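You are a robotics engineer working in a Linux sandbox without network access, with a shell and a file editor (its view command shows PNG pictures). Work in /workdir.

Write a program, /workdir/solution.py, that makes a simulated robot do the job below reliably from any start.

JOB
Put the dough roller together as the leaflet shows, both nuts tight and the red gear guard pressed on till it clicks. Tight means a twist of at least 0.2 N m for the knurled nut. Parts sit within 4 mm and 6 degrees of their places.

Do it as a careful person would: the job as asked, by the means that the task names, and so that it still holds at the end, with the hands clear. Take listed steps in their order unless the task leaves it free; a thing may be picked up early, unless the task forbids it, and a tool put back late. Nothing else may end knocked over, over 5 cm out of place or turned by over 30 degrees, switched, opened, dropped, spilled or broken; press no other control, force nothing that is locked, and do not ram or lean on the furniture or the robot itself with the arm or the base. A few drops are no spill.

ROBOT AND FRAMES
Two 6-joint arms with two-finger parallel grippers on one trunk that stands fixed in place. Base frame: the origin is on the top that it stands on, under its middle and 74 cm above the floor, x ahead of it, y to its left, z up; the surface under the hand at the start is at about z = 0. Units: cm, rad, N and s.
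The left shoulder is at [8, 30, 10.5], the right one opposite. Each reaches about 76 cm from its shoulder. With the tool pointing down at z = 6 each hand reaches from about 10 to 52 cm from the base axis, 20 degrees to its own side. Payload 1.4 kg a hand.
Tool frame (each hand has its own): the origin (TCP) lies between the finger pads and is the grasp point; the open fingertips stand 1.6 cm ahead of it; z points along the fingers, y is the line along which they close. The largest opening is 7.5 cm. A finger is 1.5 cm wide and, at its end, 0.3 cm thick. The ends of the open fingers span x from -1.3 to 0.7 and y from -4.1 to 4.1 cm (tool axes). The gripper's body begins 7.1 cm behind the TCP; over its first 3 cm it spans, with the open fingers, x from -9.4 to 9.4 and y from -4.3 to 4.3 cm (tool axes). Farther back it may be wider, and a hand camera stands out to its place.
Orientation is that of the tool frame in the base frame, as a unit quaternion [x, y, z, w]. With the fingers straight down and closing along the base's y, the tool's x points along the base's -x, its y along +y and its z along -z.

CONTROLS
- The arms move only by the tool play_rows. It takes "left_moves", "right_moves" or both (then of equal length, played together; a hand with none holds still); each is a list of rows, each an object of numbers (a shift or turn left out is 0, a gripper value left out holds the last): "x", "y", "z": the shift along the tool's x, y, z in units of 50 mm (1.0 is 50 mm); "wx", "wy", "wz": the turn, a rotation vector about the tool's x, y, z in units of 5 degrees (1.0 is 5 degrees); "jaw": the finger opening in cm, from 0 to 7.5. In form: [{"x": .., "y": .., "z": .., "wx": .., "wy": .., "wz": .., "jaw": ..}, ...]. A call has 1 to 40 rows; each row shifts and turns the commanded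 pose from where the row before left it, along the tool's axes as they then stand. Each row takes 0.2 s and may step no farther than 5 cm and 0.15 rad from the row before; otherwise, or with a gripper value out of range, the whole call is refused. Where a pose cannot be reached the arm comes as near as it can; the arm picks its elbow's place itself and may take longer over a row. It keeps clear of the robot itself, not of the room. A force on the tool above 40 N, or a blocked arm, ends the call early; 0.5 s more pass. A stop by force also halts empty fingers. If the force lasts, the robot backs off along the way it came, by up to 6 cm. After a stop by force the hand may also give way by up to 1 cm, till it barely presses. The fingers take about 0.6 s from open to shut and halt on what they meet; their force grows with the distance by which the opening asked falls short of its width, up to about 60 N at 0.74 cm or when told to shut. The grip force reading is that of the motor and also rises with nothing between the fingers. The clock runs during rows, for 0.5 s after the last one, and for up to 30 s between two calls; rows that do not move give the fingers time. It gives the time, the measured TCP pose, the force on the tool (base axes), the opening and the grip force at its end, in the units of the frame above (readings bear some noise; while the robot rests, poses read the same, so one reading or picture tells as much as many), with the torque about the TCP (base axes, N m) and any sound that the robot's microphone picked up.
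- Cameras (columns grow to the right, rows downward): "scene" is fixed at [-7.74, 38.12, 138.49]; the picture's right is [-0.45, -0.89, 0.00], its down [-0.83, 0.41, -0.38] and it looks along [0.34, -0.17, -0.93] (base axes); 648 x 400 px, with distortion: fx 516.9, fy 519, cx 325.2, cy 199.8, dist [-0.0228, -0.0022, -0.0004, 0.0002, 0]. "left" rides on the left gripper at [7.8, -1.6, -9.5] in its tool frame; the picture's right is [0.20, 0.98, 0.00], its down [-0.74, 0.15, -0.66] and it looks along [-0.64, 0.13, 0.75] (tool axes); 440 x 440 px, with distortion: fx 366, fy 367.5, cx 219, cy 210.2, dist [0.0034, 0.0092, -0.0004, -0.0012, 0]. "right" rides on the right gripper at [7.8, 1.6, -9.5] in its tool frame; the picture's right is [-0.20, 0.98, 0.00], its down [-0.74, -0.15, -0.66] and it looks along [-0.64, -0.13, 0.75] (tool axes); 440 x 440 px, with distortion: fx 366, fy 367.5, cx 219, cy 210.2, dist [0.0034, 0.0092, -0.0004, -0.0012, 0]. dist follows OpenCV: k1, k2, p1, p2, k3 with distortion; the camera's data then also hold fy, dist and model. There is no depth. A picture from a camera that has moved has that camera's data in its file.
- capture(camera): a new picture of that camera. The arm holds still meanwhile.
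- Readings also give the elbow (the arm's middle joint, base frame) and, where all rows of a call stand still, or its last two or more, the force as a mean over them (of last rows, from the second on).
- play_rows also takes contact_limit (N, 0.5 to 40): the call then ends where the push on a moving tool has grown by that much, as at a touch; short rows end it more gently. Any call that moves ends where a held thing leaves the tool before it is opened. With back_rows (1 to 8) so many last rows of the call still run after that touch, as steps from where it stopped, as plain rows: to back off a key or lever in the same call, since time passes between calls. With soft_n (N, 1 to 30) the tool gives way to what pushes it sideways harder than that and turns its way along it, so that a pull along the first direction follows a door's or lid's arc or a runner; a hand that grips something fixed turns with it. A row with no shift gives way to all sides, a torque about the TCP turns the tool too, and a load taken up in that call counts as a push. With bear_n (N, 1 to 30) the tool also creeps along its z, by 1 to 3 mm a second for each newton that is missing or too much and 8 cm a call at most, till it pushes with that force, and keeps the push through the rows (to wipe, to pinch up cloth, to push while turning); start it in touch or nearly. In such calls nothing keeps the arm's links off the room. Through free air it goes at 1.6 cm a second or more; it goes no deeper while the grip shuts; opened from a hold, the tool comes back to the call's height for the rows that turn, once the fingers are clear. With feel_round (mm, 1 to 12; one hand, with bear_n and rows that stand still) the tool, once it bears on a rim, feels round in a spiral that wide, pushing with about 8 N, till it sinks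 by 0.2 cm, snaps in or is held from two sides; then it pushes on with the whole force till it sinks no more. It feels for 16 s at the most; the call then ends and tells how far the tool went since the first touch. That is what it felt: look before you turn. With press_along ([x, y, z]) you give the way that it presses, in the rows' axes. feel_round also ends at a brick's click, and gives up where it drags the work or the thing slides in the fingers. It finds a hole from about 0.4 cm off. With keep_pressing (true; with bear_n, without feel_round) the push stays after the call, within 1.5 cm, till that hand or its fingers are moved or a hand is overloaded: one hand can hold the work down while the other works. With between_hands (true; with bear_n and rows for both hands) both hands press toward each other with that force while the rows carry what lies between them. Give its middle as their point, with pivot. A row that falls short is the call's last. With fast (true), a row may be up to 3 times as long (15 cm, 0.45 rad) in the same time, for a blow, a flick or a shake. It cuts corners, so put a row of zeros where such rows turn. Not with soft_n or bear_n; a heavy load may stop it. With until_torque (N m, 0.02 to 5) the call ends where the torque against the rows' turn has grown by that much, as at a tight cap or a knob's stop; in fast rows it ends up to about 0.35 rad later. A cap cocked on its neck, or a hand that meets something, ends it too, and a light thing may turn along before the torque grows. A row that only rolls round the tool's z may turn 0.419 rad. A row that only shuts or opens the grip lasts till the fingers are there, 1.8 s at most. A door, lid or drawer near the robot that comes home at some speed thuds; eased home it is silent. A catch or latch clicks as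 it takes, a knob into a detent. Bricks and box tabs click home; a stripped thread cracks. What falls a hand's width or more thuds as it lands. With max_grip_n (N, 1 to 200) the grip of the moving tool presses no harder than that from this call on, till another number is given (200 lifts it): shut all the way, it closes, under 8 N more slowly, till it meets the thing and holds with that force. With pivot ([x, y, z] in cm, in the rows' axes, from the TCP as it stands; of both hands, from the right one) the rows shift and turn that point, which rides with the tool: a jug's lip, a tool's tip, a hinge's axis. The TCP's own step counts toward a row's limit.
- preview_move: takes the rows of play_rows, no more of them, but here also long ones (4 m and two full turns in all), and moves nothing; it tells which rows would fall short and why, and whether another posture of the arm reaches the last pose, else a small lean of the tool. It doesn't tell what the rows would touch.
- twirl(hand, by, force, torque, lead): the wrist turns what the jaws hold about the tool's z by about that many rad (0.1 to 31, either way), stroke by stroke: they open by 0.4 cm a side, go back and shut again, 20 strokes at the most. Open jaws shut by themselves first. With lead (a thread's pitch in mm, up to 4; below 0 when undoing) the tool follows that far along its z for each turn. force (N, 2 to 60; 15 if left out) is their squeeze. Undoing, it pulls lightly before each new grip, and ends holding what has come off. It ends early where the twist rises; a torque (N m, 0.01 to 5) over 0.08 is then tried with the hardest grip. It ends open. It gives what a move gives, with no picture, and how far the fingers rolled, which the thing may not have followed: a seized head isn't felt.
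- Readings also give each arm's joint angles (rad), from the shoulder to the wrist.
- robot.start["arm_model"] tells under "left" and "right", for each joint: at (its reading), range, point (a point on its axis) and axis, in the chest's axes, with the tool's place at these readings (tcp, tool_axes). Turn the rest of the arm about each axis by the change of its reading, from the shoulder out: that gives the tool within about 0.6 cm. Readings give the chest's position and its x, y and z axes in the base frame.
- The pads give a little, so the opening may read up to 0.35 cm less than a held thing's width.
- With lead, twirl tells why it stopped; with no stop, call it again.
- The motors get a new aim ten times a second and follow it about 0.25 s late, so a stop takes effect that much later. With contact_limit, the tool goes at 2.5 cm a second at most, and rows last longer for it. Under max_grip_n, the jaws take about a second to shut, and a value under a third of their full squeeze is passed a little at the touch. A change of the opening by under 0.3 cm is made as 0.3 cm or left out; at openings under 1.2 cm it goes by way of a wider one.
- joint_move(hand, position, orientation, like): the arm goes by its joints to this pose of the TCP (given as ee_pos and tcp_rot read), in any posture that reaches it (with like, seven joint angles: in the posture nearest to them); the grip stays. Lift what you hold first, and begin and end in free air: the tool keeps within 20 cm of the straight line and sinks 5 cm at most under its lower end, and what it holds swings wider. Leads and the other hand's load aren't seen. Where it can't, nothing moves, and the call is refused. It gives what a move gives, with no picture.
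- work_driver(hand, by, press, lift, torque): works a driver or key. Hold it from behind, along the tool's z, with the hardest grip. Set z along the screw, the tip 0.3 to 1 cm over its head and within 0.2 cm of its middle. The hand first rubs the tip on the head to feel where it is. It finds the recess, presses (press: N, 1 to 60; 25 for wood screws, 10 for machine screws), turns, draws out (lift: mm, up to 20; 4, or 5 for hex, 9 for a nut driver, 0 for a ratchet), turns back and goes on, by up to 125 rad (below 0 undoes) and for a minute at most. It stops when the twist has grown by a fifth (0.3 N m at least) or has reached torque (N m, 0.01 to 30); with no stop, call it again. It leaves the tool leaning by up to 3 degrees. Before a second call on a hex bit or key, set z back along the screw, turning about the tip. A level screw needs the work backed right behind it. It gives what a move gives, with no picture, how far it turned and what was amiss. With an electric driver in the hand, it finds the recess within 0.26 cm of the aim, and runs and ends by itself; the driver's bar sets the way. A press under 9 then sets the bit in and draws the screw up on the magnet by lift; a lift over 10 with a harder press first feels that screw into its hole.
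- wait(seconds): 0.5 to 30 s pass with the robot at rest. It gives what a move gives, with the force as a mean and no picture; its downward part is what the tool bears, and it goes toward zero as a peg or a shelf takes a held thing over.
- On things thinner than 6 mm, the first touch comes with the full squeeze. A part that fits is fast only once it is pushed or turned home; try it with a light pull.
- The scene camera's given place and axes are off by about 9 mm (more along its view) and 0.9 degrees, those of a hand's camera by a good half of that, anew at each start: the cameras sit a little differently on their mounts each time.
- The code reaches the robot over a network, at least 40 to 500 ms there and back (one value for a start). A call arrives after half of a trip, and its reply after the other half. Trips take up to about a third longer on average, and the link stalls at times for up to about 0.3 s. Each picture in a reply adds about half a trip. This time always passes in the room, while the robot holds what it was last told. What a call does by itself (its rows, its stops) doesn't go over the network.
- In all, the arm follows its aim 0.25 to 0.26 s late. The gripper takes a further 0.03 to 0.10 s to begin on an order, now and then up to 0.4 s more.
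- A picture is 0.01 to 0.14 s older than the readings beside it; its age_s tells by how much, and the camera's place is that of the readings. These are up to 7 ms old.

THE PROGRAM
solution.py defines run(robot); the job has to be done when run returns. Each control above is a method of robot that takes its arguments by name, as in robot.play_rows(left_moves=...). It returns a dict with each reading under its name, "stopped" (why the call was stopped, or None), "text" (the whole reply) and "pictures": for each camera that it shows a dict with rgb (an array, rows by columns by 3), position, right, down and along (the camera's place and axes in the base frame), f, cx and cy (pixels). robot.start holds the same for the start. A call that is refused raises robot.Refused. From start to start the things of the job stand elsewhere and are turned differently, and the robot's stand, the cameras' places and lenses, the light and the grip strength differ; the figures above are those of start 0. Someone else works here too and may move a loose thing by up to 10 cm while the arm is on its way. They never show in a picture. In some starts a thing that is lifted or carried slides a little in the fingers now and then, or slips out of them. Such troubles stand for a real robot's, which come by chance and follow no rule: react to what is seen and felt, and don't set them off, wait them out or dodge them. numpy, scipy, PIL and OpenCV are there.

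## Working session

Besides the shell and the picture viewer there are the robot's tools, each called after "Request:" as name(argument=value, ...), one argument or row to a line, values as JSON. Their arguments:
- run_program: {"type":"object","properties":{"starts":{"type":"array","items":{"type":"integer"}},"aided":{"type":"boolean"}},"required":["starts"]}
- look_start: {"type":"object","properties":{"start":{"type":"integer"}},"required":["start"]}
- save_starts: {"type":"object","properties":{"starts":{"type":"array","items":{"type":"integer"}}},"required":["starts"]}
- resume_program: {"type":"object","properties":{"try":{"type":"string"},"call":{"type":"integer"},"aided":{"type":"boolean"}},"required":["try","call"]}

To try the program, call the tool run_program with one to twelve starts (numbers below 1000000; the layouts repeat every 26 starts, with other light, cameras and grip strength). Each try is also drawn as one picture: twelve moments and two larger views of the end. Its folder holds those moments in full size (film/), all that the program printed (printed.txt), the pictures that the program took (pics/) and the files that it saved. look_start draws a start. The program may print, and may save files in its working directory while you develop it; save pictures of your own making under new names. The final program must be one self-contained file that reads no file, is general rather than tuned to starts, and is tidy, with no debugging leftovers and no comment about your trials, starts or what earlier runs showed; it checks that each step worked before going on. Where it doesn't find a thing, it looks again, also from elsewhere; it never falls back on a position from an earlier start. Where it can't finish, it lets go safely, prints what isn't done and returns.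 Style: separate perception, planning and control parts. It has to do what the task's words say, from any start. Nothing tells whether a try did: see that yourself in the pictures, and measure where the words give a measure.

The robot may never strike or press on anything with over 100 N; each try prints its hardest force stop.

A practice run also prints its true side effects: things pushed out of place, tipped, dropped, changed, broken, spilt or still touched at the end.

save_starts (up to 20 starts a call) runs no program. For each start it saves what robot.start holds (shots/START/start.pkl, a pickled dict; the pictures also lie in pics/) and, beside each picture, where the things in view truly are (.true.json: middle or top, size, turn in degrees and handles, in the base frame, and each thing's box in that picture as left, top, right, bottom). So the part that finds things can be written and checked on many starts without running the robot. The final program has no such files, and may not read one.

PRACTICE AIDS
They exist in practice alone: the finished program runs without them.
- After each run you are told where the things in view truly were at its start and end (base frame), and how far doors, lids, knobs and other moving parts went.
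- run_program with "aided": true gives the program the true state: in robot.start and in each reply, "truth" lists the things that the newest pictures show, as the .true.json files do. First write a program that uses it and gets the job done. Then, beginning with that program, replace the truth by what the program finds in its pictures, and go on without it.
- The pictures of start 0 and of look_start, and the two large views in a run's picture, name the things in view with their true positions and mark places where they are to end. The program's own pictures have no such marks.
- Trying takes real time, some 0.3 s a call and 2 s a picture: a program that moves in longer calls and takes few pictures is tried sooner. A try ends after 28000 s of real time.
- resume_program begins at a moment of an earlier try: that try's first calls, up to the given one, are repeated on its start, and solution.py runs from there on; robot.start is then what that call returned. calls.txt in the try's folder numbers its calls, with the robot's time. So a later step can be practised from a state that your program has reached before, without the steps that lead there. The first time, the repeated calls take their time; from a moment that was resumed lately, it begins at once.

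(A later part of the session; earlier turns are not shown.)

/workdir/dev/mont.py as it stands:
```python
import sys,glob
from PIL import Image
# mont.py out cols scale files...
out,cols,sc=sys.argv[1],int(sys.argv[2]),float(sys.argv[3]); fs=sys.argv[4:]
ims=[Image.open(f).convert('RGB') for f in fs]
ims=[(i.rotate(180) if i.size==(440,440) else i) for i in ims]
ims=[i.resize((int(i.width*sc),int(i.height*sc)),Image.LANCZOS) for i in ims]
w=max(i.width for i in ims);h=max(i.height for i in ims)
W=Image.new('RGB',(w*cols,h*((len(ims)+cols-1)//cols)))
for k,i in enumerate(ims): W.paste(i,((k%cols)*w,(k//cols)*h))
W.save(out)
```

```bash
cd /workdir && python dev/mont.py /tmp/m.jpg 2 0.9 runs/043_start135/ov/66.jpg runs/043_start135/ov/70.jpg runs/043_start135/ov/146.jpg runs/043_start135/ov/164.jpg; ls runs/043_start135/film | head -20; sed -n 1,140p src/c_parts.py
```

```text
00_0s.png
01_61s.png
02_110s.png
03_157s.png
04_277s.png
05_427s.png
06_637s.png
07_772s.png
08_943s.png
09_976s.png
10_1085s.png
11_1206s.png


# ======================================================================================
# The things on the table, and the leaflet's steps
# ======================================================================================

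BOTH = (-1, 1)
UPRIGHT_X, UPRIGHT_TOP, STUD_Y, STUD_TOP, SLOT_FLOOR = 7.1, 11.19, -2.5, 13.8, 4.5
WING_TOP, PLATE_Y, PLATE_PIN_TOP, BASE_TOP, BLOCK_TOP = 7.39, 6.61, 8.6, 1.4, 2.8
NUT_WIDTH = 2.7
HALF_TURN = pose(R=rot_z(np.pi))
BASE_CORNERS = np.array([(x, y, BASE_TOP) for x in (-9.89, 12.39) for y in (-8.39, 8.39)])


@dataclass(eq=False)
class Grip:
    """The tool's pose in a part's axes, the part's width there, and how much the grip is disliked."""
    pose: np.ndarray
    width: float
    cost: float


@dataclass(eq=False)
class Kind:
    """`twins` are the turns that leave it looking the same, `usual` the ways it is laid out, `rests` the ways it can lie
    on the bare table, and `behind` is what stands unseen behind it. `turning` holds the grips for setting it upright."""
    name: str
    shape: Shape
    count: int = 1
    twins: list = field(default_factory=lambda: [np.eye(4)])
    rests: list = field(default_factory=lambda: [np.eye(4)])
    grips: list = field(default_factory=list)
    turning: list = field(default_factory=list)
    usual: list = None
    round_about: int = None
    behind: list = field(default_factory=list)

    def __post_init__(self):
        self.usual = self.usual or self.rests[:1]
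        self.ways = self.usual + [rest for rest in self.rests if rest is not self.usual[0]]

    def is_upright(self, T):
        return not self.turning or max((T @ twin)[2, 2] for twin in self.twins) > 0.8

    def period(self, rest):
        """The least turn on the table after which it looks the same, when it lies in this way."""
        if self.round_about is not None and abs(rest[2, self.round_about]) > 0.99:
            return 1e-3
        return np.pi if self.round_about is None and len(self.twins) > 1 and abs(rest[2, 2]) > 0.999 else 2 * np.pi

    def lie_alike(self, T, other):
        shift, turn = distance(*(place @ pose(self.shape.middle) for place in (self.twin_nearest(T, other), other)))
        return shift < 2.0 and turn < 22 * DEG

    def twin_nearest(self, T, other):
        """The pose that looks like T and is turned most like the other pose."""
        if self.round_about is None:
            return max((T @ twin for twin in self.twins), key=lambda t: np.trace(t[:3, :3].T @ other[:3, :3]))
        D = T[:3, :3].T @ other[:3, :3]
        i, j = (self.round_about + 1) % 3, (self.round_about + 2) % 3
        return T @ pose(R=turns(self.round_about, np.arctan2(D[j, i] - D[i, j], D[i, i] + D[j, j])))


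def lying(shape, *rotations):
    return [pose((0, 0, -(shape.corners @ R.T)[:, 2].min()), R) for R in rotations]


def grips_at(tip, across, toward, width, cost=0.0, pitches=(0, 10, 20, 30, 40, 46, 51, -10, -20, -30, -36, -41)):
    """Grips that close along `across` with the fingertips at `tip`, pointing about along `toward`."""
    grips = []
    across, toward = np.array(across, float), np.array(toward, float)
    for s, pitch in itertools.product(BOTH, pitches):
        R = np.c_[np.cross(s * across, toward), s * across, toward] @ rot_y(-pitch * DEG)
        point = np.array(tip) - toward * 0.5 * abs(np.sin(pitch * DEG))
        grips.append(Grip(pose(point - R @ [0.13, 0, FINGERTIP], R), width, cost + (pitch / 20) ** 2 + (pitch < 0) * 0.3))
    return grips


def grips_round(point, across, toward, width, angles=(37.5, 52.5)):
    """Grips that close along `across` with the pads on a point, at these angles from `toward` and its quarter turns."""
    return [Grip(pose(point, np.c_[np.cross(s * across, toward), s * across, toward] @ rot_y((a + quarter) * DEG))
                 @ pose((0, 0, 0.6 - FINGERTIP)), width, 0.8) for s in BOTH for a in angles for quarter in range(0, 360, 90)]


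X, Y, Z = np.eye(3)
ON_SIDE, ON_FACE, UPSIDE_DOWN = rot_x(np.pi / 2), rot_y(np.pi / 2), rot_x(np.pi)


PIN_RADIUS = 0.26
PINS = [(x, y, low, high) for x in (-UPRIGHT_X, UPRIGHT_X) for y, low, high in (
    (STUD_Y, UPRIGHT_TOP, STUD_TOP), (-STUD_Y, UPRIGHT_TOP, 12.2), (PLATE_Y, WING_TOP, PLATE_PIN_TOP), (-PLATE_Y, WING_TOP, PLATE_PIN_TOP))]


def frame_kind():
    solids = [box((-9.89, 12.39), (-8.39, 8.39), (0.16, 1.38), 'blue'), box((9.0, 11.04), (-2.15, 2.15), (1.38, BLOCK_TOP), 'red')]
    for x in (-UPRIGHT_X, UPRIGHT_X):
        xs = (x - 0.776, x + 0.776)
        solids.append(box(xs, (-3.565, 3.565), (1.38, 4.48), 'blue'))
        for s in BOTH:
            wing = [(s * 3.565, 4.07), (s * 3.565, WING_TOP), (s * 8.775, WING_TOP), (s * 8.775, 6.7)]
            solids += [box(xs, (s * 1.338, s * 3.565), (4.48, UPRIGHT_TOP), 'blue'), prism(wing, 0, *xs, 'blue')]
    solids += [rod((x, y), PIN_RADIUS, 2, low, high, 'steel', sides=12) for x, y, low, high in PINS]
    label = ring([(-5.04, -8.03), (5.04, -8.03), (5.04, -6.0), (-5.04, -6.0)], 2, 1.38)
    return Kind('frame', Shape(solids, [label], 0.25))


def bearing_kind(name, height, paint, tips):
    floor, solids = height - 1.44, []
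    for xs, half in (((-1.2, -0.89), 1.79), ((-0.89, 0.89), 1.23), ((0.89, 1.2), 1.79)):
        solids.append(box(xs, (-half, half), (0.04, floor), paint))
        for s in BOTH:
            outline = [(0.675, floor), (half, floor), (half, height - 0.03), (0.855, height - 0.03), (0.675, height - 0.36)]
            solids.append(prism(np.array(outline) * [s, 1], 0, *xs, paint))
    shape = Shape(solids, spacing=0.1)
    grips = [grip for y, z, cost in tips for grip in grips_at((0, y, z), X, -Z, 2.4, cost)]
    grips += [grip for x in (-1.05, 1.05) for grip in grips_at((x, 0, tips[0][1]), Y, -Z, 3.6, 2.0)]
    turning = grips_round((0, 0, min(height / 2, floor - 0.1)), X, -Z, 2.4) + grips_round(shape.middle, Y, -Z, 3.6)
    return Kind(name, shape, 2, [np.eye(4), HALF_TURN], lying(shape, np.eye(3), ON_SIDE, ON_FACE, UPSIDE_DOWN), grips, turning)


def roll_kind(name, wheel):
    solids = [rod((0, 0), 2.0, 0, -5.58, 5.58, 'steel', sides=32), rod((0, 0), 2.2, 0, 9.4, 10.4, 'white'),
              rod((0, 0), 0.6, 0, -11.7 if wheel else -8.6, 9.4, 'steel', sides=16)]
    solids += [rod((0, 0), 2.0, 0, s * 5.58, s * 5.78, 'steel', 1.8, sides=32) for s in BOTH]
    if wheel:
        solids.append(rod((0, 0), 3.92, 0, -12.75, -11.7, 'black', sides=32))
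    grips = [grip for x in (0, -1.2, 1.2, -2.4, 2.4) for grip in grips_at((x, 0, -1.0), Y, -Z, 4.0, 0.25 * x * x)]
    twins = [pose(R=rot_x(a * DEG)) for a in (0, 15, -15, 30, -30, 45, -45)]
    shape = Shape(solids)
    return Kind(name, shape, 1, twins, lying(shape, rot_y((4.4 if wheel else -0.7) * DEG)), grips, usual=[pose((0, 0, 4.6))], round_about=0)


def cap_kind():
    holes = [ring(circle((0, s * STUD_Y), 0.378, 16), 2, z) for s in BOTH for z in (0, 1.2)]
    shape = Shape([box((-0.89, 0.89), (-3.785, 3.785), (0, 1.2), 'steel')], holes, 0.1)
    grips = [grip for y, cost in ((STUD_Y, 0), (-STUD_Y, 0.5)) for grip in grips_at((0, y, 0.2), X, -Z, 1.8, cost)]
    turning = grips_round((0, 2.9, 0.6), X, -Z, 1.8) + grips_round((0, 3.1, 0.6), Z, X, 1.2)
    twins = [turn @ flip for turn in (np.eye(4), HALF_TURN) for flip in (np.eye(4), pose((0, 0, 1.2), UPSIDE_DOWN))]
    return Kind('cap', shape, 2, twins, lying(shape, np.eye(3), ON_FACE, ON_SIDE), grips, turning)
```

View /tmp/m.jpg

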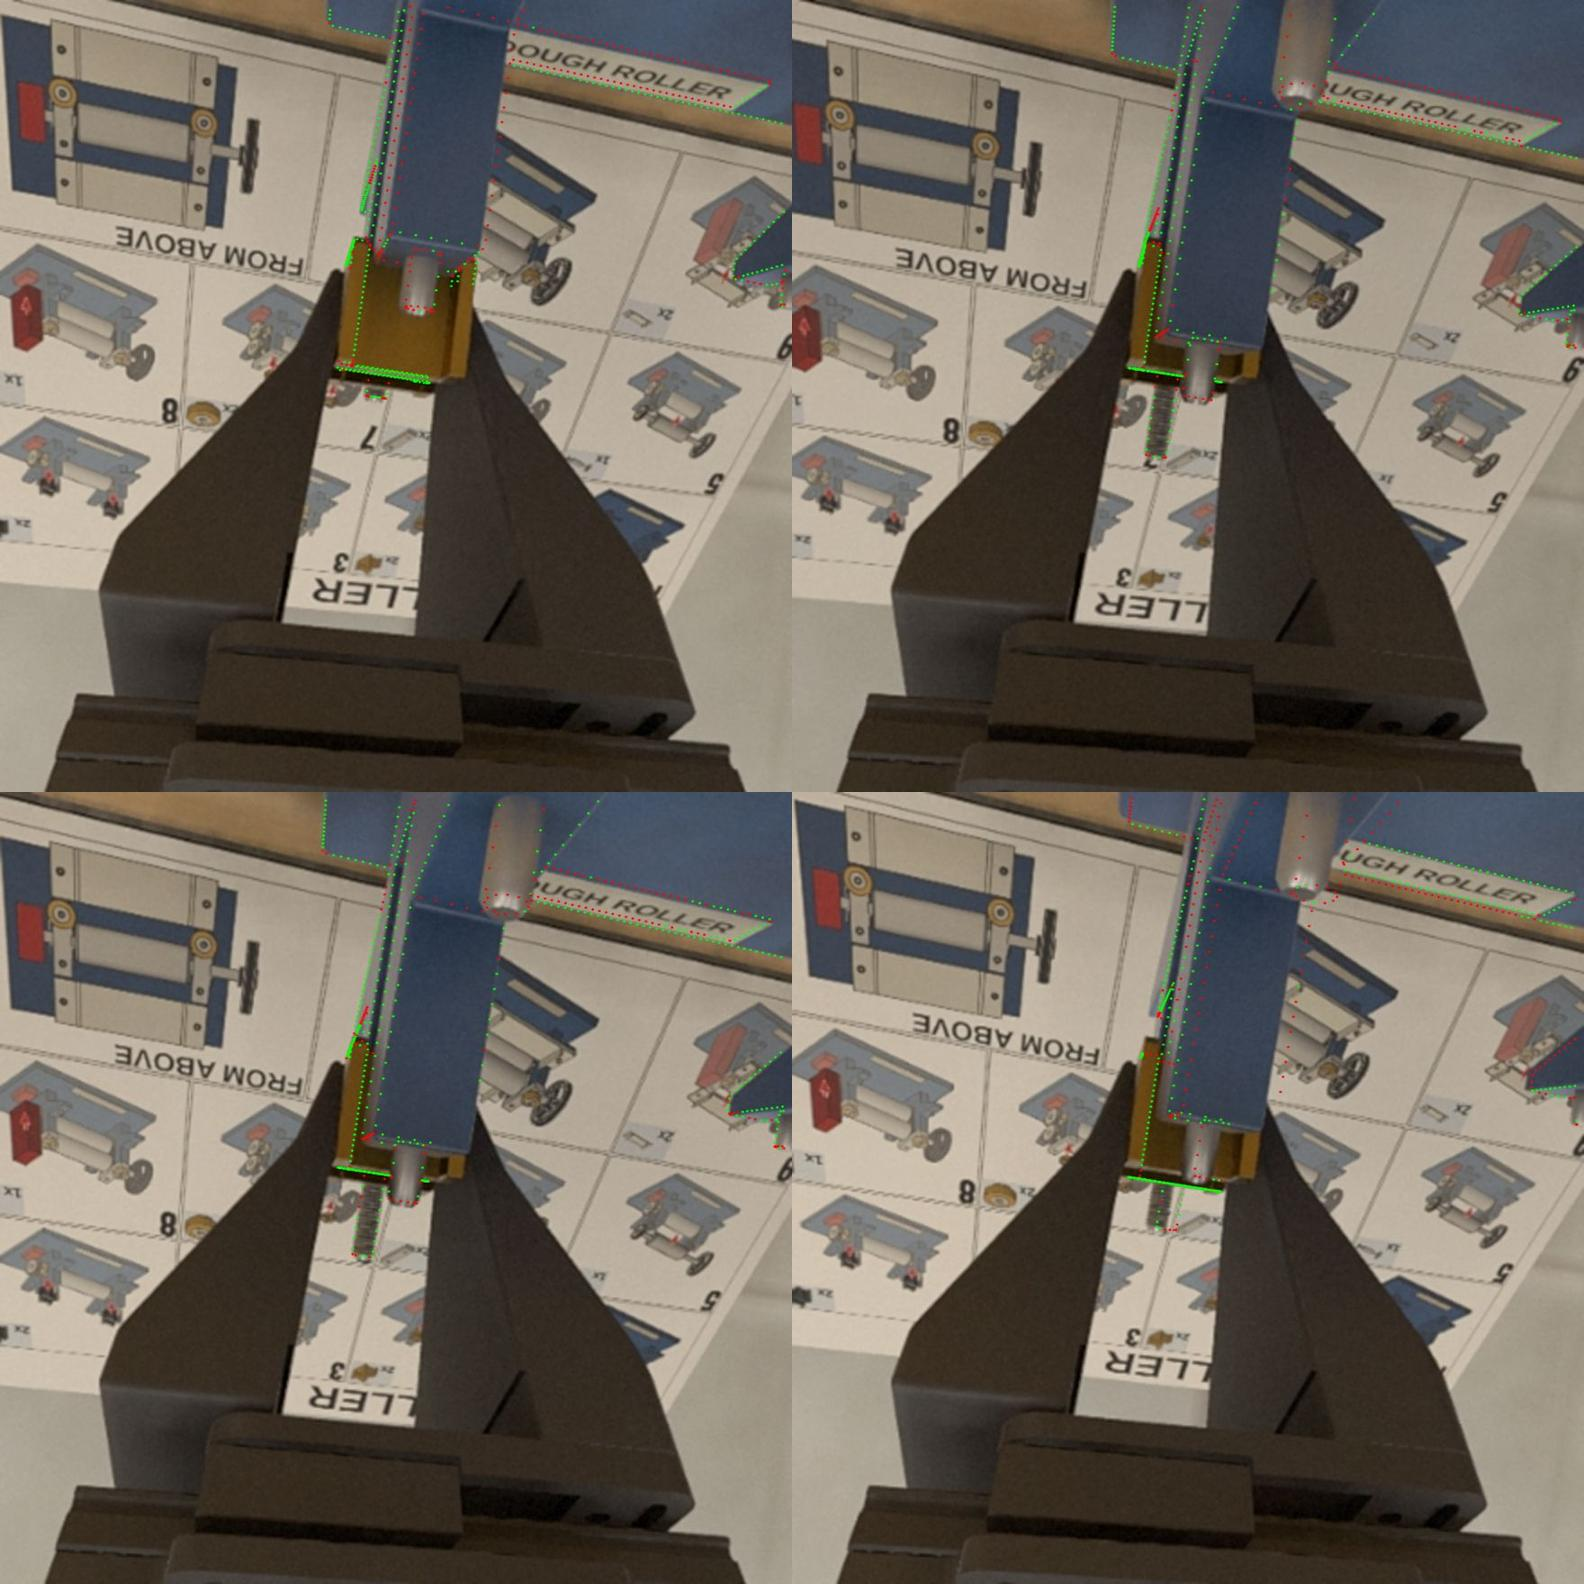

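```bash
cd /workdir && grep -a "^== .*carry" runs/038_start135/log.txt | head -8 | sed 's/  */ /g' | cut -c1-190; echo; grep -a "^== .*carry" runs/043_start135/log.txt | sed 's/  */ /g'| cut -c1-190; cat src/b_kinematics.py
```

```text
== #14 t51 carry short bearing left cost 5.2 final from [ 35.8 21.1 -0. -112.9 0.5] to [ 56.4 22.8 4.5 -88.5 0. ] grip [ 0. -0.7 2. -110.4 110.4 29.6] 2.4
== #43 t113 carry short bearing left cost 7.3 final from [ 29. 5.7 0.1 176.1 0.5] to [ 56.9 8.6 4.5 -88.4 0. ] grip [ 0. -1. 1.9 -104.1 104.1 37.9] 2.4
== #70 t169 carry plain roll left cost 3.6 final from [ 38.2 39.7 4.8 -80.2 0.6] to [56.7 15.6 6.1 91.5 30. ] grip [ 0.2 0. 0.7 179.3 0. -15.7] 4.0
== #135 t354 carry tall bearing right cost 9.3 stop from [ 33.4 -29.5 -0.1 -86.3 1. ] to [ 30. 0. -0. -140.4 0. ] grip [ 0. 0.1 3.3 127.3 -127.3 0. ] 2.4
== #153 t395 carry tall bearing left cost 5.4 final from [ 29.9 -0.6 -0. -141.2 0.8] to [ 56.8 23. 6.9 -87.8 0. ] grip [ 0. -0.7 3.4 -110.4 110.4 29.6] 2.4
== #187 t463 carry tall bearing left cost 9.6 final from [ 53.3 -1.7 -0.1 -175. 0.8] to [ 57.3 8.8 6.9 -87.8 0. ] grip [ 0. -1. 3.4 -104.1 104.1 37.9] 2.4
== #215 t520 carry handwheel roll left cost 3.5 final from [ 47.1 41.4 4.5 -78.7 15. ] to [57.1 15.9 10.3 92.1 30. ] grip [ 0.1 0. 0.6 0. 180. 0. ] 4.0
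== #239 t576 carry cap left cost 5.1 final from [ 16.9 2.3 0.1 171.3 0.8] to [ 56.8 23. 11.2 -87.9 0. ] grip [ 0. -3.2 1.9 -110.4 110.4 29.6] 1.8

== #14 t49 carry short bearing left cost 5.2 final from [ 35.8 21. -0. -113.1 0.5] to [ 56.4 22.8 4.5 -88.4 0. ] grip [ 0. -0.7 2. -110.4 110.4 29.6] 2.4
== #47 t119 carry short bearing left cost 7.3 final from [ 29. 5.7 0. 176.3 0.5] to [ 56.9 8.6 4.5 -88.2 0. ] grip [ 0. -1. 1.9 -104.1 104.1 37.9] 2.4
== #120 t302 carry short bearing left cost 7.2 final from [45.1 9.5 -0. 81.8 1.2] to [56.6 8.5 4.5 90.7 0. ] grip [ 0. 1. 1.9 104.1 104.1 -37.9] 2.4
== #202 t497 carry short bearing left cost 8.6 final from [43. 9.4 -0. 36.4 0.7] to [56.5 8.4 4.5 90.4 0. ] grip [ 0. 2.2 2.6 104.1 104.1 -37.9] 2.4
== #280 t701 carry short bearing left cost 9.0 stop from [41.5 12.1 1.2 69.2 89.4] to [ 36. 4. 0.3 101.4 15. ] grip [ 0.8 0. 1.8 161.4 0. -79.6] 3.6
== #297 t741 carry short bearing left cost 8.5 final from [ 36.1 3.5 -0.1 -78.4 1. ] to [ 56.5 8.4 4.5 -89.8 0. ] grip [ 0. -2.2 2.6 -104.1 104.1 37.9] 2.4


# ======================================================================================
# The robot's build
# ======================================================================================

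SIDES = {'left': 1, 'right': -1}
JOINT_RANGE = np.array([[-2.58, 3.01], [-1.53, 2.05], [0.45, 3.05], [-1.535, 1.535], [0.035, 3.1], [-2.059, 2.059]])
UPPER_ARM, FOREARM, WRIST = 26.4, np.array([24.5, 0.0, 6.0]), 7.4
HAND = np.array([-4.4, 0.0, -16.63])
DOWN = np.diag([-1.0, 1.0, -1.0])
FULL_OPENING = 7.5
FINGERTIP = 1.64


def other_side(side):
    return 'left' if side == 'right' else 'right'


def shoulder(side):
    return np.array([6.0, 30.0 * SIDES[side], 10.495])


def turns(axis, angles):
    """A stack of rotations about one of the three axes."""
    c, s = np.cos(angles), np.sin(angles)
    R = np.zeros(np.shape(angles) + (3, 3))
    i, j = (axis + 1) % 3, (axis + 2) % 3
    R[..., axis, axis], R[..., i, i], R[..., j, j], R[..., j, i], R[..., i, j] = 1, c, c, s, -s
    return R


def chain(side, q):
    """The tool's pose and the places of shoulder, elbow and the two wrist joints, for one or many postures."""
    q, s = np.moveaxis(np.asarray(q, float), -1, 0), SIDES[side]
    R = turns(2, -s * q[0])
    joints = [shoulder(side) + R @ [2.0, 0, 0]]
    for angle, link in ((q[1], [0, 0, UPPER_ARM]), (q[2] - np.pi / 2, FOREARM), (q[3] - np.pi / 2, [0, 0, -WRIST])):
        R = R @ turns(1, angle)
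        joints.append(joints[-1] + R @ link)
    R = R @ turns(0, s * (q[4] - np.pi / 2)) @ turns(2, s * q[5])
    T = np.zeros(R.shape[:-2] + (4, 4))
    T[..., :3, :3], T[..., :3, 3], T[..., 3, 3] = R @ DOWN, joints[-1] + R @ HAND, 1
    return T, np.stack(joints, -2)


def tool_at(side, q):
    return chain(side, q)[0]


def posture_for(side, T):
    """The joint angles for one or many tool poses; not a number where the arm is too short."""
    s, R = SIDES[side], T[..., :3, :3] @ DOWN
    wrist = T[..., :3, 3] - R @ HAND - shoulder(side)
    bearing = np.arctan2(wrist[..., 1], wrist[..., 0])
    R = turns(2, -bearing) @ R
    roll = -np.arcsin(np.clip(R[..., 1, 2], -1, 1))
    pitch, spin = np.arctan2(R[..., 0, 2], R[..., 2, 2]), np.arctan2(R[..., 1, 0], R[..., 1, 1])
    out = np.hypot(wrist[..., 0], wrist[..., 1]) - 2 + WRIST * np.sin(pitch)
    up = wrist[..., 2] + WRIST * np.cos(pitch)
    fore = np.linalg.norm(FOREARM)
    cosine = (out ** 2 + up ** 2 - UPPER_ARM ** 2 - fore ** 2) / (2 * UPPER_ARM * fore)
    bend = np.arccos(np.where(np.abs(cosine) <= 1, cosine, np.nan))
    lean = np.arctan2(out, up) - np.arctan2(fore * np.sin(bend), UPPER_ARM + fore * np.cos(bend))
    elbow = bend + np.arctan2(FOREARM[2], FOREARM[0])
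    return np.stack([-s * bearing, lean, elbow, pitch + np.pi - lean - elbow, np.pi / 2 + s * roll, s * spin], -1)


def leeway(q):
    """How far a posture is from the nearest end of a joint's range. Straightening the elbow gains little reach, so it counts less."""
    return np.nan_to_num(np.minimum((q - JOINT_RANGE[:, 0]) * [1, 1, 0.3, 1, 1, 1], JOINT_RANGE[:, 1] - q).min(-1), nan=-1.0)


def pointing(yaw, pitch=0.0):
    """The tool's axes with the fingers down, leaning by the pitch toward the yaw's direction."""
    return rot_z(yaw) @ DOWN @ rot_y(-pitch)


# Sections through a finger: z, its two bounds in x, and its inner and outer face beyond half the opening.
FINGER_SECTIONS = np.array([
    [1.64, -0.405, 0.662, 0.0, 0.28], [0.5, -1.473, 0.667, 0.0, 0.49], [-0.8, -2.627, 0.671, 0.063, 0.697],
    [-2.0, -3.725, 0.676, 0.142, 1.137], [-3.2, -4.803, 0.681, 0.214, 1.651], [-4.4, -6.553, 0.685, 0.299, 2.141],
    [-5.5, -8.583, 0.69, 0.225, 2.653]])


@functools.lru_cache(200)
def fingers(opening):
    solids = []
    for s in (-1, 1):
        rings = [ring([(x, s * (opening / 2 + y)) for x, y in ((x0, y0), (x1, y0), (x1, y1), (x0, y1))], 2, z)
                 for z, x0, x1, y0, y1 in FINGER_SECTIONS]
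        solids += [Solid(low, high, 'hand') for low, high in zip(rings, rings[1:])]
    return Shape(solids, spacing=0.12)


def beam(start, end, half_width):
    """A box around the line between two points."""
    along = unit(np.array(end, float) - start)
    u = unit(np.cross(along, [0.01, 0.02, 1.0]))
    square = half_width * (circle((0, 0), 1.08, 8) @ [u, np.cross(along, u)])
    return Solid(start + square - along * half_width * 0.7, end + square + along * half_width * 0.7, 'arm')


def hand_solids(side, opening):
    """The gripper with its camera, in the tool's axes."""
    y = -1.6 * SIDES[side]
    wide = max(4.3, opening / 2 + 2.7)
    return fingers(round(opening, 1)).solids + [
        box((-9.4, 0.7), (-4.3, 4.3), (-10.1, -6.3), 'hand'), rod((-4.4, 0), 3.4, 2, -20, -10.1, 'hand', sides=8),
        prism([(8.6, -8.5), (6.7, -10.1), (8.3, -12.0), (10.2, -10.4)], 1, y - 1.5, y + 1.5, 'hand'),
        beam(np.array([-2, 0, -13.5]), np.array([7, y, -11.2]), 1.0)
    ] + [box((-9.2, 0.7), (s * opening / 2, s * wide), (-7.1, -5.5), 'hand') for s in BOTH]


def arm_solids(side, q, opening):
    T, joints = chain(side, q)
    plane = rot_z(-SIDES[side] * q[0])
    bend = joints[1] + plane @ rot_y(q[1] + q[2] - np.pi / 2) @ (FOREARM * UP)
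    motor = joints[3] + plane @ rot_y(q[1:4].sum() - np.pi) @ [6.0, 0, 0]
    line = [*joints[:2], bend, *joints[2:], motor]
    links = [beam(a, b, width) for a, b, width in zip(line, line[1:], (4.2, 5.2, 4.2, 3.6, 3.4))]
    return links + [solid.moved(T) for solid in hand_solids(side, opening)]


FEET = Shape([box((2.5, 9.5), (y - 9.95, y + 9.95), (0, 0.2), 'arm') for y in (-30, 30)] + [rod((0, 0), 5.0, 2, 0, 4, 'arm')], spacing=0.5)
COLUMNS = [rod(shoulder(side)[:2], 4.8, 2, 0, 14, 'arm', sides=12) for side in SIDES]
MAST = [beam(4 * UP, np.array([-16, 0, 56]), 3.0), beam(np.array([-16, 0, 56]), np.array([-9, 0, 72]), 3.0),
        box((-16, -5), (-6, 6), (62, 75), 'arm')]


@functools.lru_cache(200)
def hand_balls(side, opening):
    """The hand as a cluster of balls (x, y, z, radius), which is how the robot keeps it clear of itself."""
    tip, front, back = np.array([[0.2, 0, 1.15, 0.4], [0.15, 1.85, -6.3, 0.9], [-8.5, 1.45, -6.3, 1.3]]) + [0, opening / 2, 0, 0]
    half = np.vstack([np.linspace(tip, front, 6), np.linspace(tip, back, 8)[1:], np.linspace(front, back, 5)[1:-1],
                      np.linspace([-6.65, 0.8, -8.45, 3.25], [-0.45, 3.8, -8.35, 0.7], 4)])
    camera = np.vstack([np.linspace([0.7, -1, -13.6, 0.6], [8.5, -1.85, -11.6, 1.75], 5), [8.1, -1.75, -10.2, 1.25]])
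    return np.vstack([half, half * [1, -1, 1, 1], camera * [1, SIDES[side], 1, 1], np.linspace([-4.4, 0, -11, 3.2], [-4.1, 0, -17, 3.5], 3)])


def capsule_gaps(points, start, end, radius, end_radius=None):
    along = end - start
    share = np.clip(((points - start) * along).sum(-1) / (along * along).sum(-1), 0, 1)
    return np.linalg.norm(points - start - share[..., None] * along, axis=-1) - radius - share * ((end_radius or radius) - radius)


def body_gaps(points, side, postures, other):
    """How far points, a cloud for each posture of one arm, are from the zones that the robot keeps clear round its feet,
    its mast, that arm's upper part and the other arm in its posture (if None, only its shoulder)."""
    x, y, z = np.moveaxis(points, -1, 0)
    gaps = [np.linalg.norm(np.maximum(0, [np.abs(x - 5.9) - 1.05, np.abs(np.abs(y) - 30) - 8.25, z - 4.15]), axis=0) - 3.0,
            np.maximum(np.hypot(x, y) - 5.05, z - 4.95), capsule_gaps(points, np.array([3, 0, 3.6]), np.array([-19, 0, 55]), 2.0)]
    for name, q in ((side, postures), (other_side(side), None if other is None else other[None])):
        if q is None:
            gaps.append(capsule_gaps(points, shoulder(name), shoulder(name) + UPPER_ARM * UP, 5.5))
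            continue
        tool, joints = chain(name, q)
        plane, joints = turns(2, -SIDES[name] * q[:, 0]), joints[:, :, None]
        motor = [shoulder(name) + (plane @ [1.1, s * 2.0, -0.8])[:, None] for s in BOTH]
        gaps += [capsule_gaps(points, *motor, 3.95), capsule_gaps(points, joints[:, 0], joints[:, 1], 4.25, 3.45)]
        if name != side:
            gaps += [capsule_gaps(points, joints[:, 1], joints[:, 2], 6.5), capsule_gaps(points, joints[:, 2], tool[:, None, :3, 3], 11.0)]
    return np.min(gaps, 0)
```

```bash
cd /workdir && cat src/h_space.py; cat dev/st.py
```

```text
# ======================================================================================
# Planning: free space and paths
# ======================================================================================

def skin(solids, spacing):
    """Points spread over the outside of solids."""
    points = []
    for solid in solids:
        low, high = solid.low, solid.high
        ahead_low, ahead_high = np.roll(low, -1, 0), np.roll(high, -1, 0)
        patches = list(zip(low, ahead_low, high, ahead_high))
        for end in (low, high):
            patches += [(a, b, end.mean(0), end.mean(0)) for a, b in zip(end, np.roll(end, -1, 0))]
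        for a, b, c, d in patches:
            u, v = (np.linspace(0, 1, int(np.linalg.norm(e) / spacing * 2) + 2) for e in (b - a, c - a))
            u, v = u[:, None, None], v[None, :, None]
            points.append(((a + u * (b - a)) * (1 - v) + (c + u * (d - c)) * v).reshape(-1, 3))
    points = np.vstack(points)
    points = points[np.min([solid.depth(points) for solid in solids], 0) > -0.05]
    outermost = np.argsort(-np.linalg.norm(points - points.mean(0), axis=1), kind='stable')
    first = np.unique(np.floor(points[outermost] / spacing), axis=0, return_index=True)[1]
    return np.vstack([points[outermost[first]]] + [solid.corners for solid in solids if not solid.smooth])


@functools.lru_cache(200)
def hand_skin(side, opening, spacing):
    return skin(hand_solids(side, opening), spacing)


@functools.lru_cache(2)
def hand_outline(side):
    """The outermost corners of the hand behind its fingers."""
    corners = np.vstack([solid.corners for solid in hand_solids(side, 4.0)])
    corners = corners[corners[:, 2] < -2]
    return corners[ConvexHull(corners).vertices]


@functools.lru_cache(50)
def part_skin(kind, spacing):
    return skin(kind.shape.solids, spacing)


class Space:
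    """Obstacles, as groups of solids, and how far points stay from them."""

    FAR = 3.0

    def __init__(self, groups):
        self.groups = []
        for solids in groups:
            bounds = np.array([[solid.corners.min(0), solid.corners.max(0)] for solid in solids]) + [[-self.FAR], [self.FAR]]
            self.groups.append((bounds[:, 0].min(0), bounds[:, 1].max(0), list(zip(solids, bounds))))

    def gaps(self, points):
        """For each cloud of points (the last axis but one), its least distance from an obstacle."""
        flat = points.reshape(-1, 3)
        gap, low, high = np.full(len(flat), self.FAR), flat.min(0), flat.max(0)
        for group_low, group_high, members in self.groups:
            if (group_low < high).all() and (group_high > low).all():
                near = np.flatnonzero(((flat > group_low) & (flat < group_high)).all(1))
                some = flat[near]
                for solid, (solid_low, solid_high) in members if len(near) else ():
                    inside = ((some > solid_low) & (some < solid_high)).all(1)
                    gap[near[inside]] = np.minimum(gap[near[inside]], solid.depth(some[inside]))
        return gap.reshape(points.shape[:-1]).min(-1)


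def placed(points, poses):
    """A cloud of points at each of several poses."""
    poses = np.asarray(poses)
    return points @ np.swapaxes(poses[..., :3, :3], -1, -2) + poses[..., None, :3, 3]


SPHERE = unit(np.array([v for v in itertools.product((-1, 0, 1), repeat=3) if np.abs(v).sum() in (1, 3)], float))


class Surroundings:
    """How far one arm, with what it holds, stays from the table, the things there and to come, and the rest of the robot.
    With `alone`, the other arm is taken to be out of the way. The fingertips may graze the base to take a part off it."""

    def __init__(self, world, side, without=(), alone=False, to_come=()):
        self.world, self.side, self.hold = world, side, world.holds[side]
        self.other = None if alone else world.postures[other_side(side)]
        bulks = {thing: thing.bulk for thing in (*world.things, *to_come) if thing not in without and not world.is_held(thing)}
        if any(map(world.is_on_base, without)):
            bulks[world.frame][0] = bulks[world.frame][0].moved(pose(-0.4 * UP))
        self.space = Space(bulks.values())

    def own_gaps(self, postures, opening):
        """How far the hand and wrist stay from the zones that the robot keeps clear."""
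        tools, joints = chain(self.side, postures)
        balls = hand_balls(self.side, round(opening, 1))
        ahead = turns(2, -SIDES[self.side] * postures[:, 0]) @ turns(1, postures[:, 1:4].sum(1) - np.pi) @ [6.5, 0, 0]
        points = np.hstack([placed(balls[:, :3], tools), joints[:, 2:], (joints[:, 3] + ahead)[:, None]])
        return (body_gaps(points, self.side, postures, self.other) - np.r_[balls[:, 3], 3.3, 3.55, 3.7]).min(-1)

    def gaps(self, postures, opening, *options, **named):
        return np.minimum(self.own_gaps(postures, opening), self.thing_gaps(postures, opening, *options, **named))

    def pin_gap(self, T, opening):
        """How far the hand at the tool pose T stays from the frame's pins, which are thin enough to slip through its skin."""
        axes = [(x, y, z) for x, y, low, high in PINS for z in np.linspace(low, high - PIN_RADIUS, 6)]
        points = apply(inv(T) @ self.world.frame.pose, axes)
        return min(solid.depth(points).min() for solid in hand_solids(self.side, opening)) - PIN_RADIUS

    def thing_gaps(self, postures, opening, spacing=0.9, loaded=True, floor=0.0):
        tools, joints = self.world.calibration.true_tool(self.side, postures), chain(self.side, postures)[1]
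        hand, gaps = placed(hand_skin(self.side, round(opening, 1), spacing), tools), []
        if self.hold and loaded:
            part = placed(part_skin(self.hold.thing.kind, spacing), tools @ self.hold.pose)
            hand = np.hstack([hand, part])
            gaps.append(body_gaps(part[:, ::5], self.side, postures, self.other).min(-1) + 0.5)
        shares = np.array([0.7, 1, 1.2, 1.4, 1.6, 1.8, 2, 2.5, 3])
        link = np.minimum(shares.astype(int), 2)
        axis = joints[:, link] + (shares - link)[:, None] * (joints[:, link + 1] - joints[:, link])
        arm = (axis[:, :, None] + 4.0 * SPHERE).reshape(len(postures), -1, 3)
        return np.min(gaps + [self.space.gaps(hand), self.space.gaps(arm), hand[..., 2].min(-1) - floor], 0)


LEANS = np.r_[np.arange(0, 6, 0.5), np.arange(6, 62, 2)] * DEG
LEAST_LEEWAY, SLIGHT_LEAN = 0.02, 3.5 * DEG


def leant(side, poses, about, angles):
    """Tool poses leant outward, away from the arm's shoulder, about a point each."""
    leans = Rotation.from_rotvec(unit(np.cross(about - shoulder(side), UP)) * np.reshape(angles, (-1, 1))).as_matrix()
    result = np.tile(np.eye(4), (len(leans), 1, 1))
    result[:, :3, :3], result[:, :3, 3] = leans @ poses[..., :3, :3], about + (leans @ (poses[..., :3, 3] - about)[..., None])[..., 0]
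    return result


def eased(world, side, T, about=None, leans=LEANS):
    """The posture for the tool pose T, leant about a point by as little as lets the arm reach it; or None."""
    postures = world.calibration.posture(side, leant(side, T, T[:3, 3] if about is None else about, leans))
    within = np.flatnonzero(world.leeway(side, postures) > LEAST_LEEWAY)
    return postures[within[0]] if len(within) else None


def postures_near(world, side, poses, lean=SLIGHT_LEAN):
    """The postures for tool poses; where the arm does not quite reach one, for that pose with a slight lean."""
    postures = world.calibration.posture(side, poses)
    short = world.leeway(side, postures) <= LEAST_LEEWAY
    if lean and short.any():
        postures[short] = world.calibration.posture(side, leant(side, poses[short], poses[short, :3, 3], lean))
    return postures


LEVERS = np.array([45.0, 45.0, 35.0, 24.0, 18.0, 11.0])


def travel_between(a, b):
    """About how far the hand's parts move between two postures."""
    return np.linalg.norm((a - b) * LEVERS, axis=-1)


def find_path(world, side, goal, opening):
    """Postures that lead to the goal along straight lines in joint space, well clear of everything."""
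    around, start, random = Surroundings(world, side), world.postures[side], world.dice()
    ends = np.array([start, goal])
    end_gaps, end_tools = around.gaps(ends, opening), world.calibration.true_tool(side, ends)
    raised = [eased(world, side, shifted(T, UP * height)) for T in end_tools for height in (2, 4, 7, 11, 16)]
    anchors = np.array([start, goal] + [q for q in raised if q is not None])

    def clear(postures, margin, growth):
        gone = travel_between(postures[:, None], ends).clip(0.5) - 0.5
        return around.gaps(postures, opening) >= np.minimum(margin, (end_gaps - 0.15 + growth * gone).min(1))

    for count, margin, growth in ((40, 2.2, 0.2), (120, 1.5, 0.08), (250, 0.8, 0.02)):
        a, b = anchors[random.integers(len(anchors), size=(2, count))]
        nodes = a + random.random((count, 1)) * (b - a) + random.normal(size=(count, 6)) * [0.2, 0.25, 0.25, 0.25, 0.15, 0.25]
        nodes = np.vstack([anchors[2:], nodes.clip(JOINT_RANGE[:, 0] + [0.1, 0.1, 0.2, 0.1, 0.2, 0.1], JOINT_RANGE[:, 1] - 0.1)])
        nodes = np.vstack([ends, nodes[clear(nodes, margin, growth) & (tool_at(side, nodes)[:, 2, 2] < -0.2)]])
        lengths, checked = travel_between(nodes[:, None], nodes) + 2.0, set()
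        while len(checked) < 2 * count:
            before = dijkstra(lengths, indices=1, return_predecessors=True)[1]
            route = [0]
            while route[-1] > 1 or len(route) == 1:
                route.append(before[route[-1]])
            if route[-1] < 0:
                break
            for i, j in zip(route, route[1:]):
                if frozenset((i, j)) not in checked:
                    checked.add(frozenset((i, j)))
                    if not clear(np.linspace(nodes[i], nodes[j], int(lengths[i, j] / 1.6) + 3), margin, growth).all():
                        lengths[i, j] = lengths[j, i] = np.inf
                        break
            else:
                return nodes[route[1:]]
    raise Setback('no free path for the %s arm' % side)


def parking(world, side, outward):
    """A folded posture, turned by about the given angle toward the arm's own side, that is clear of everything."""
    angles = outward * SIDES[side] + np.array([0, -10, 10, -20, 20, -35, -50, -70, -90]) * DEG * SIDES[side]
    postures = posture_for(side, np.array([pose(shoulder(side) + [29 * np.cos(a), 29 * np.sin(a), 13.5], pointing(a, 25 * DEG))
                                           for a in angles]))
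    return postures[Surroundings(world, side, alone=True).gaps(postures, FULL_OPENING).argmax()]


def viewpoint(world, side, mount, points, ranges, used, near):
    """A free posture in which the hand's camera has some points well in view, away from the postures used before
    and close to the one called near; or None."""
    random, tries, target = world.dice(len(used)), 600, points.mean(0)
    bearing = np.arctan2(*(target - shoulder(side))[1::-1])
    R = (turns(2, bearing + random.uniform(-0.6, 0.6, tries)) @ DOWN @ turns(1, -random.uniform(-0.15, 0.9, tries))
         @ turns(2, random.uniform(-1.9, 1.9, tries)))
    tools = np.tile(np.eye(4), (tries, 1, 1))
    seen = apply(mount, random.uniform(*ranges, (tries, 1)) * unit(np.array([0, -0.22, 1])))
    tools[:, :3, :3], tools[:, :3, 3] = R, target - np.einsum('nij,nj->ni', R, seen)
    postures, cameras = world.calibration.posture(side, tools), tools @ mount
    fine = (world.leeway(side, postures) > 0.1) & (cameras[:, 2, 2] < -0.55)
    for other in used:
        fine &= travel_between(postures, other) > 14
    if not fine.any():
        return None
    postures, cameras = postures[fine], cameras[fine]
    local, inner = placed(points, np.linalg.inv(cameras)), (points + target) / 2
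    lines = inner[:, None] + np.linspace(0.08, 0.75, 21)[:, None] * (cameras[:, None, None, :3, 3] - inner[:, None])
    hidden = Space([thing.bulk for thing in world.things if np.linalg.norm(thing.middle - target) > 0.5]).gaps(lines) < 0
    by_robot = body_gaps(lines.reshape(len(lines), -1, 3), side, postures, None).reshape(lines.shape[:3]) < 0.5
    by_robot = (by_robot & (lines[..., 2] > 7.7)).any(-1).mean(1)
    hidden |= (np.abs(local[..., :2] / local[..., 2:] + [0, 0.04]) > [0.54, 0.47]).any(-1)
    hidden |= fingers(FULL_OPENING).hides(mount[:3, 3], apply(mount, local.reshape(-1, 3))).reshape(hidden.shape)
    around = Surroundings(world, side, alone=True)
    best_first = np.argsort(travel_between(postures, near) + 120 * (hidden.mean(1) + by_robot))
    return next((postures[k] for k in best_first
                 if by_robot[k] < 0.7 and around.gaps(postures[k][None], FULL_OPENING)[0] >= Space.FAR - 0.1), None)
"""dev: load saved job states and pictures of a run (current src)"""
from lib import *
import re,copyreg
KINDS=[k for g in BY_SIZE for k in g]; FLAT=[s for g in STAGES for s in g]; STATIC=KINDS+FLAT+[g for k in KINDS for g in k.grips+k.turning]
class Loader(pickle.Unpickler):
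    def persistent_load(s,i): return None if i=='spy' else STATIC[min(i,len(STATIC)-1)] if isinstance(i,int) else globals()[i[1:]]
    def find_class(s,m,n): return globals()[n] if n in globals() and m not in sys.modules else super().find_class(m,n)
def state(run,n=None):
    d=f'/workdir/runs/{run}/st/'; ns=sorted(int(f[:-4]) for f in os.listdir(d)); n=max(k for k in ns if n is None or k<=n)
    job=Loader(open(d+f'{n}.pkl','rb')).load(); o=job.sight.overview; o.tint=o.tint.astype(np.float32); return job
def picfile(run,n):
    caps=[int(l.split()[0]) for l in open(f'/workdir/runs/{run}/calls.txt') if 'capture' in l]
    fs=[f for f in sorted(glob.glob(f'/workdir/runs/{run}/pics/*.png'),key=lambda f:int(os.path.basename(f).split('_')[0])) if not os.path.basename(f).startswith('000')]
    return fs[caps.index(n)]
def handpic(run,n,job,opening):
    f=picfile(run,n); p=loadpic(f); p.side=side=f[:-4].split('_')[-1]; S=job.sight
    p.read=p.pose@inv(S.given[side]); p.q=posture_for(side,p.read); p.pose=job.world.calibration.true_tool(side,p.q)@S.mounts[side]
    p.veil=p.silhouette(fingers(round(opening,1)).solids,inv(S.mounts[side]),3); p.veil[385:]=1
    return p
def nums(s): return np.array([float(x) for x in re.findall(r'-?\d+\.?\d*',s)])
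def helds(run,name):
    """(call, hold pose, width) of the held pictures of a kind"""
    kind=None
    for l in open(f'/workdir/runs/{run}/log.txt'):
        if l.startswith('=='): kind=name in l and 'carry' in l; w=float(l.split()[-1]) if kind else 0
        elif kind and ' held True' in l:
            v=nums(l[l.index('['):]); yield int(l.split()[0][1:]),pose(v[:3],rot_of(np.radians(v[3:]))),w
def lies(T): return np.r_[T[:3,3],np.degrees([yaw_of(T),tilt_of(T)])].round(1)
```

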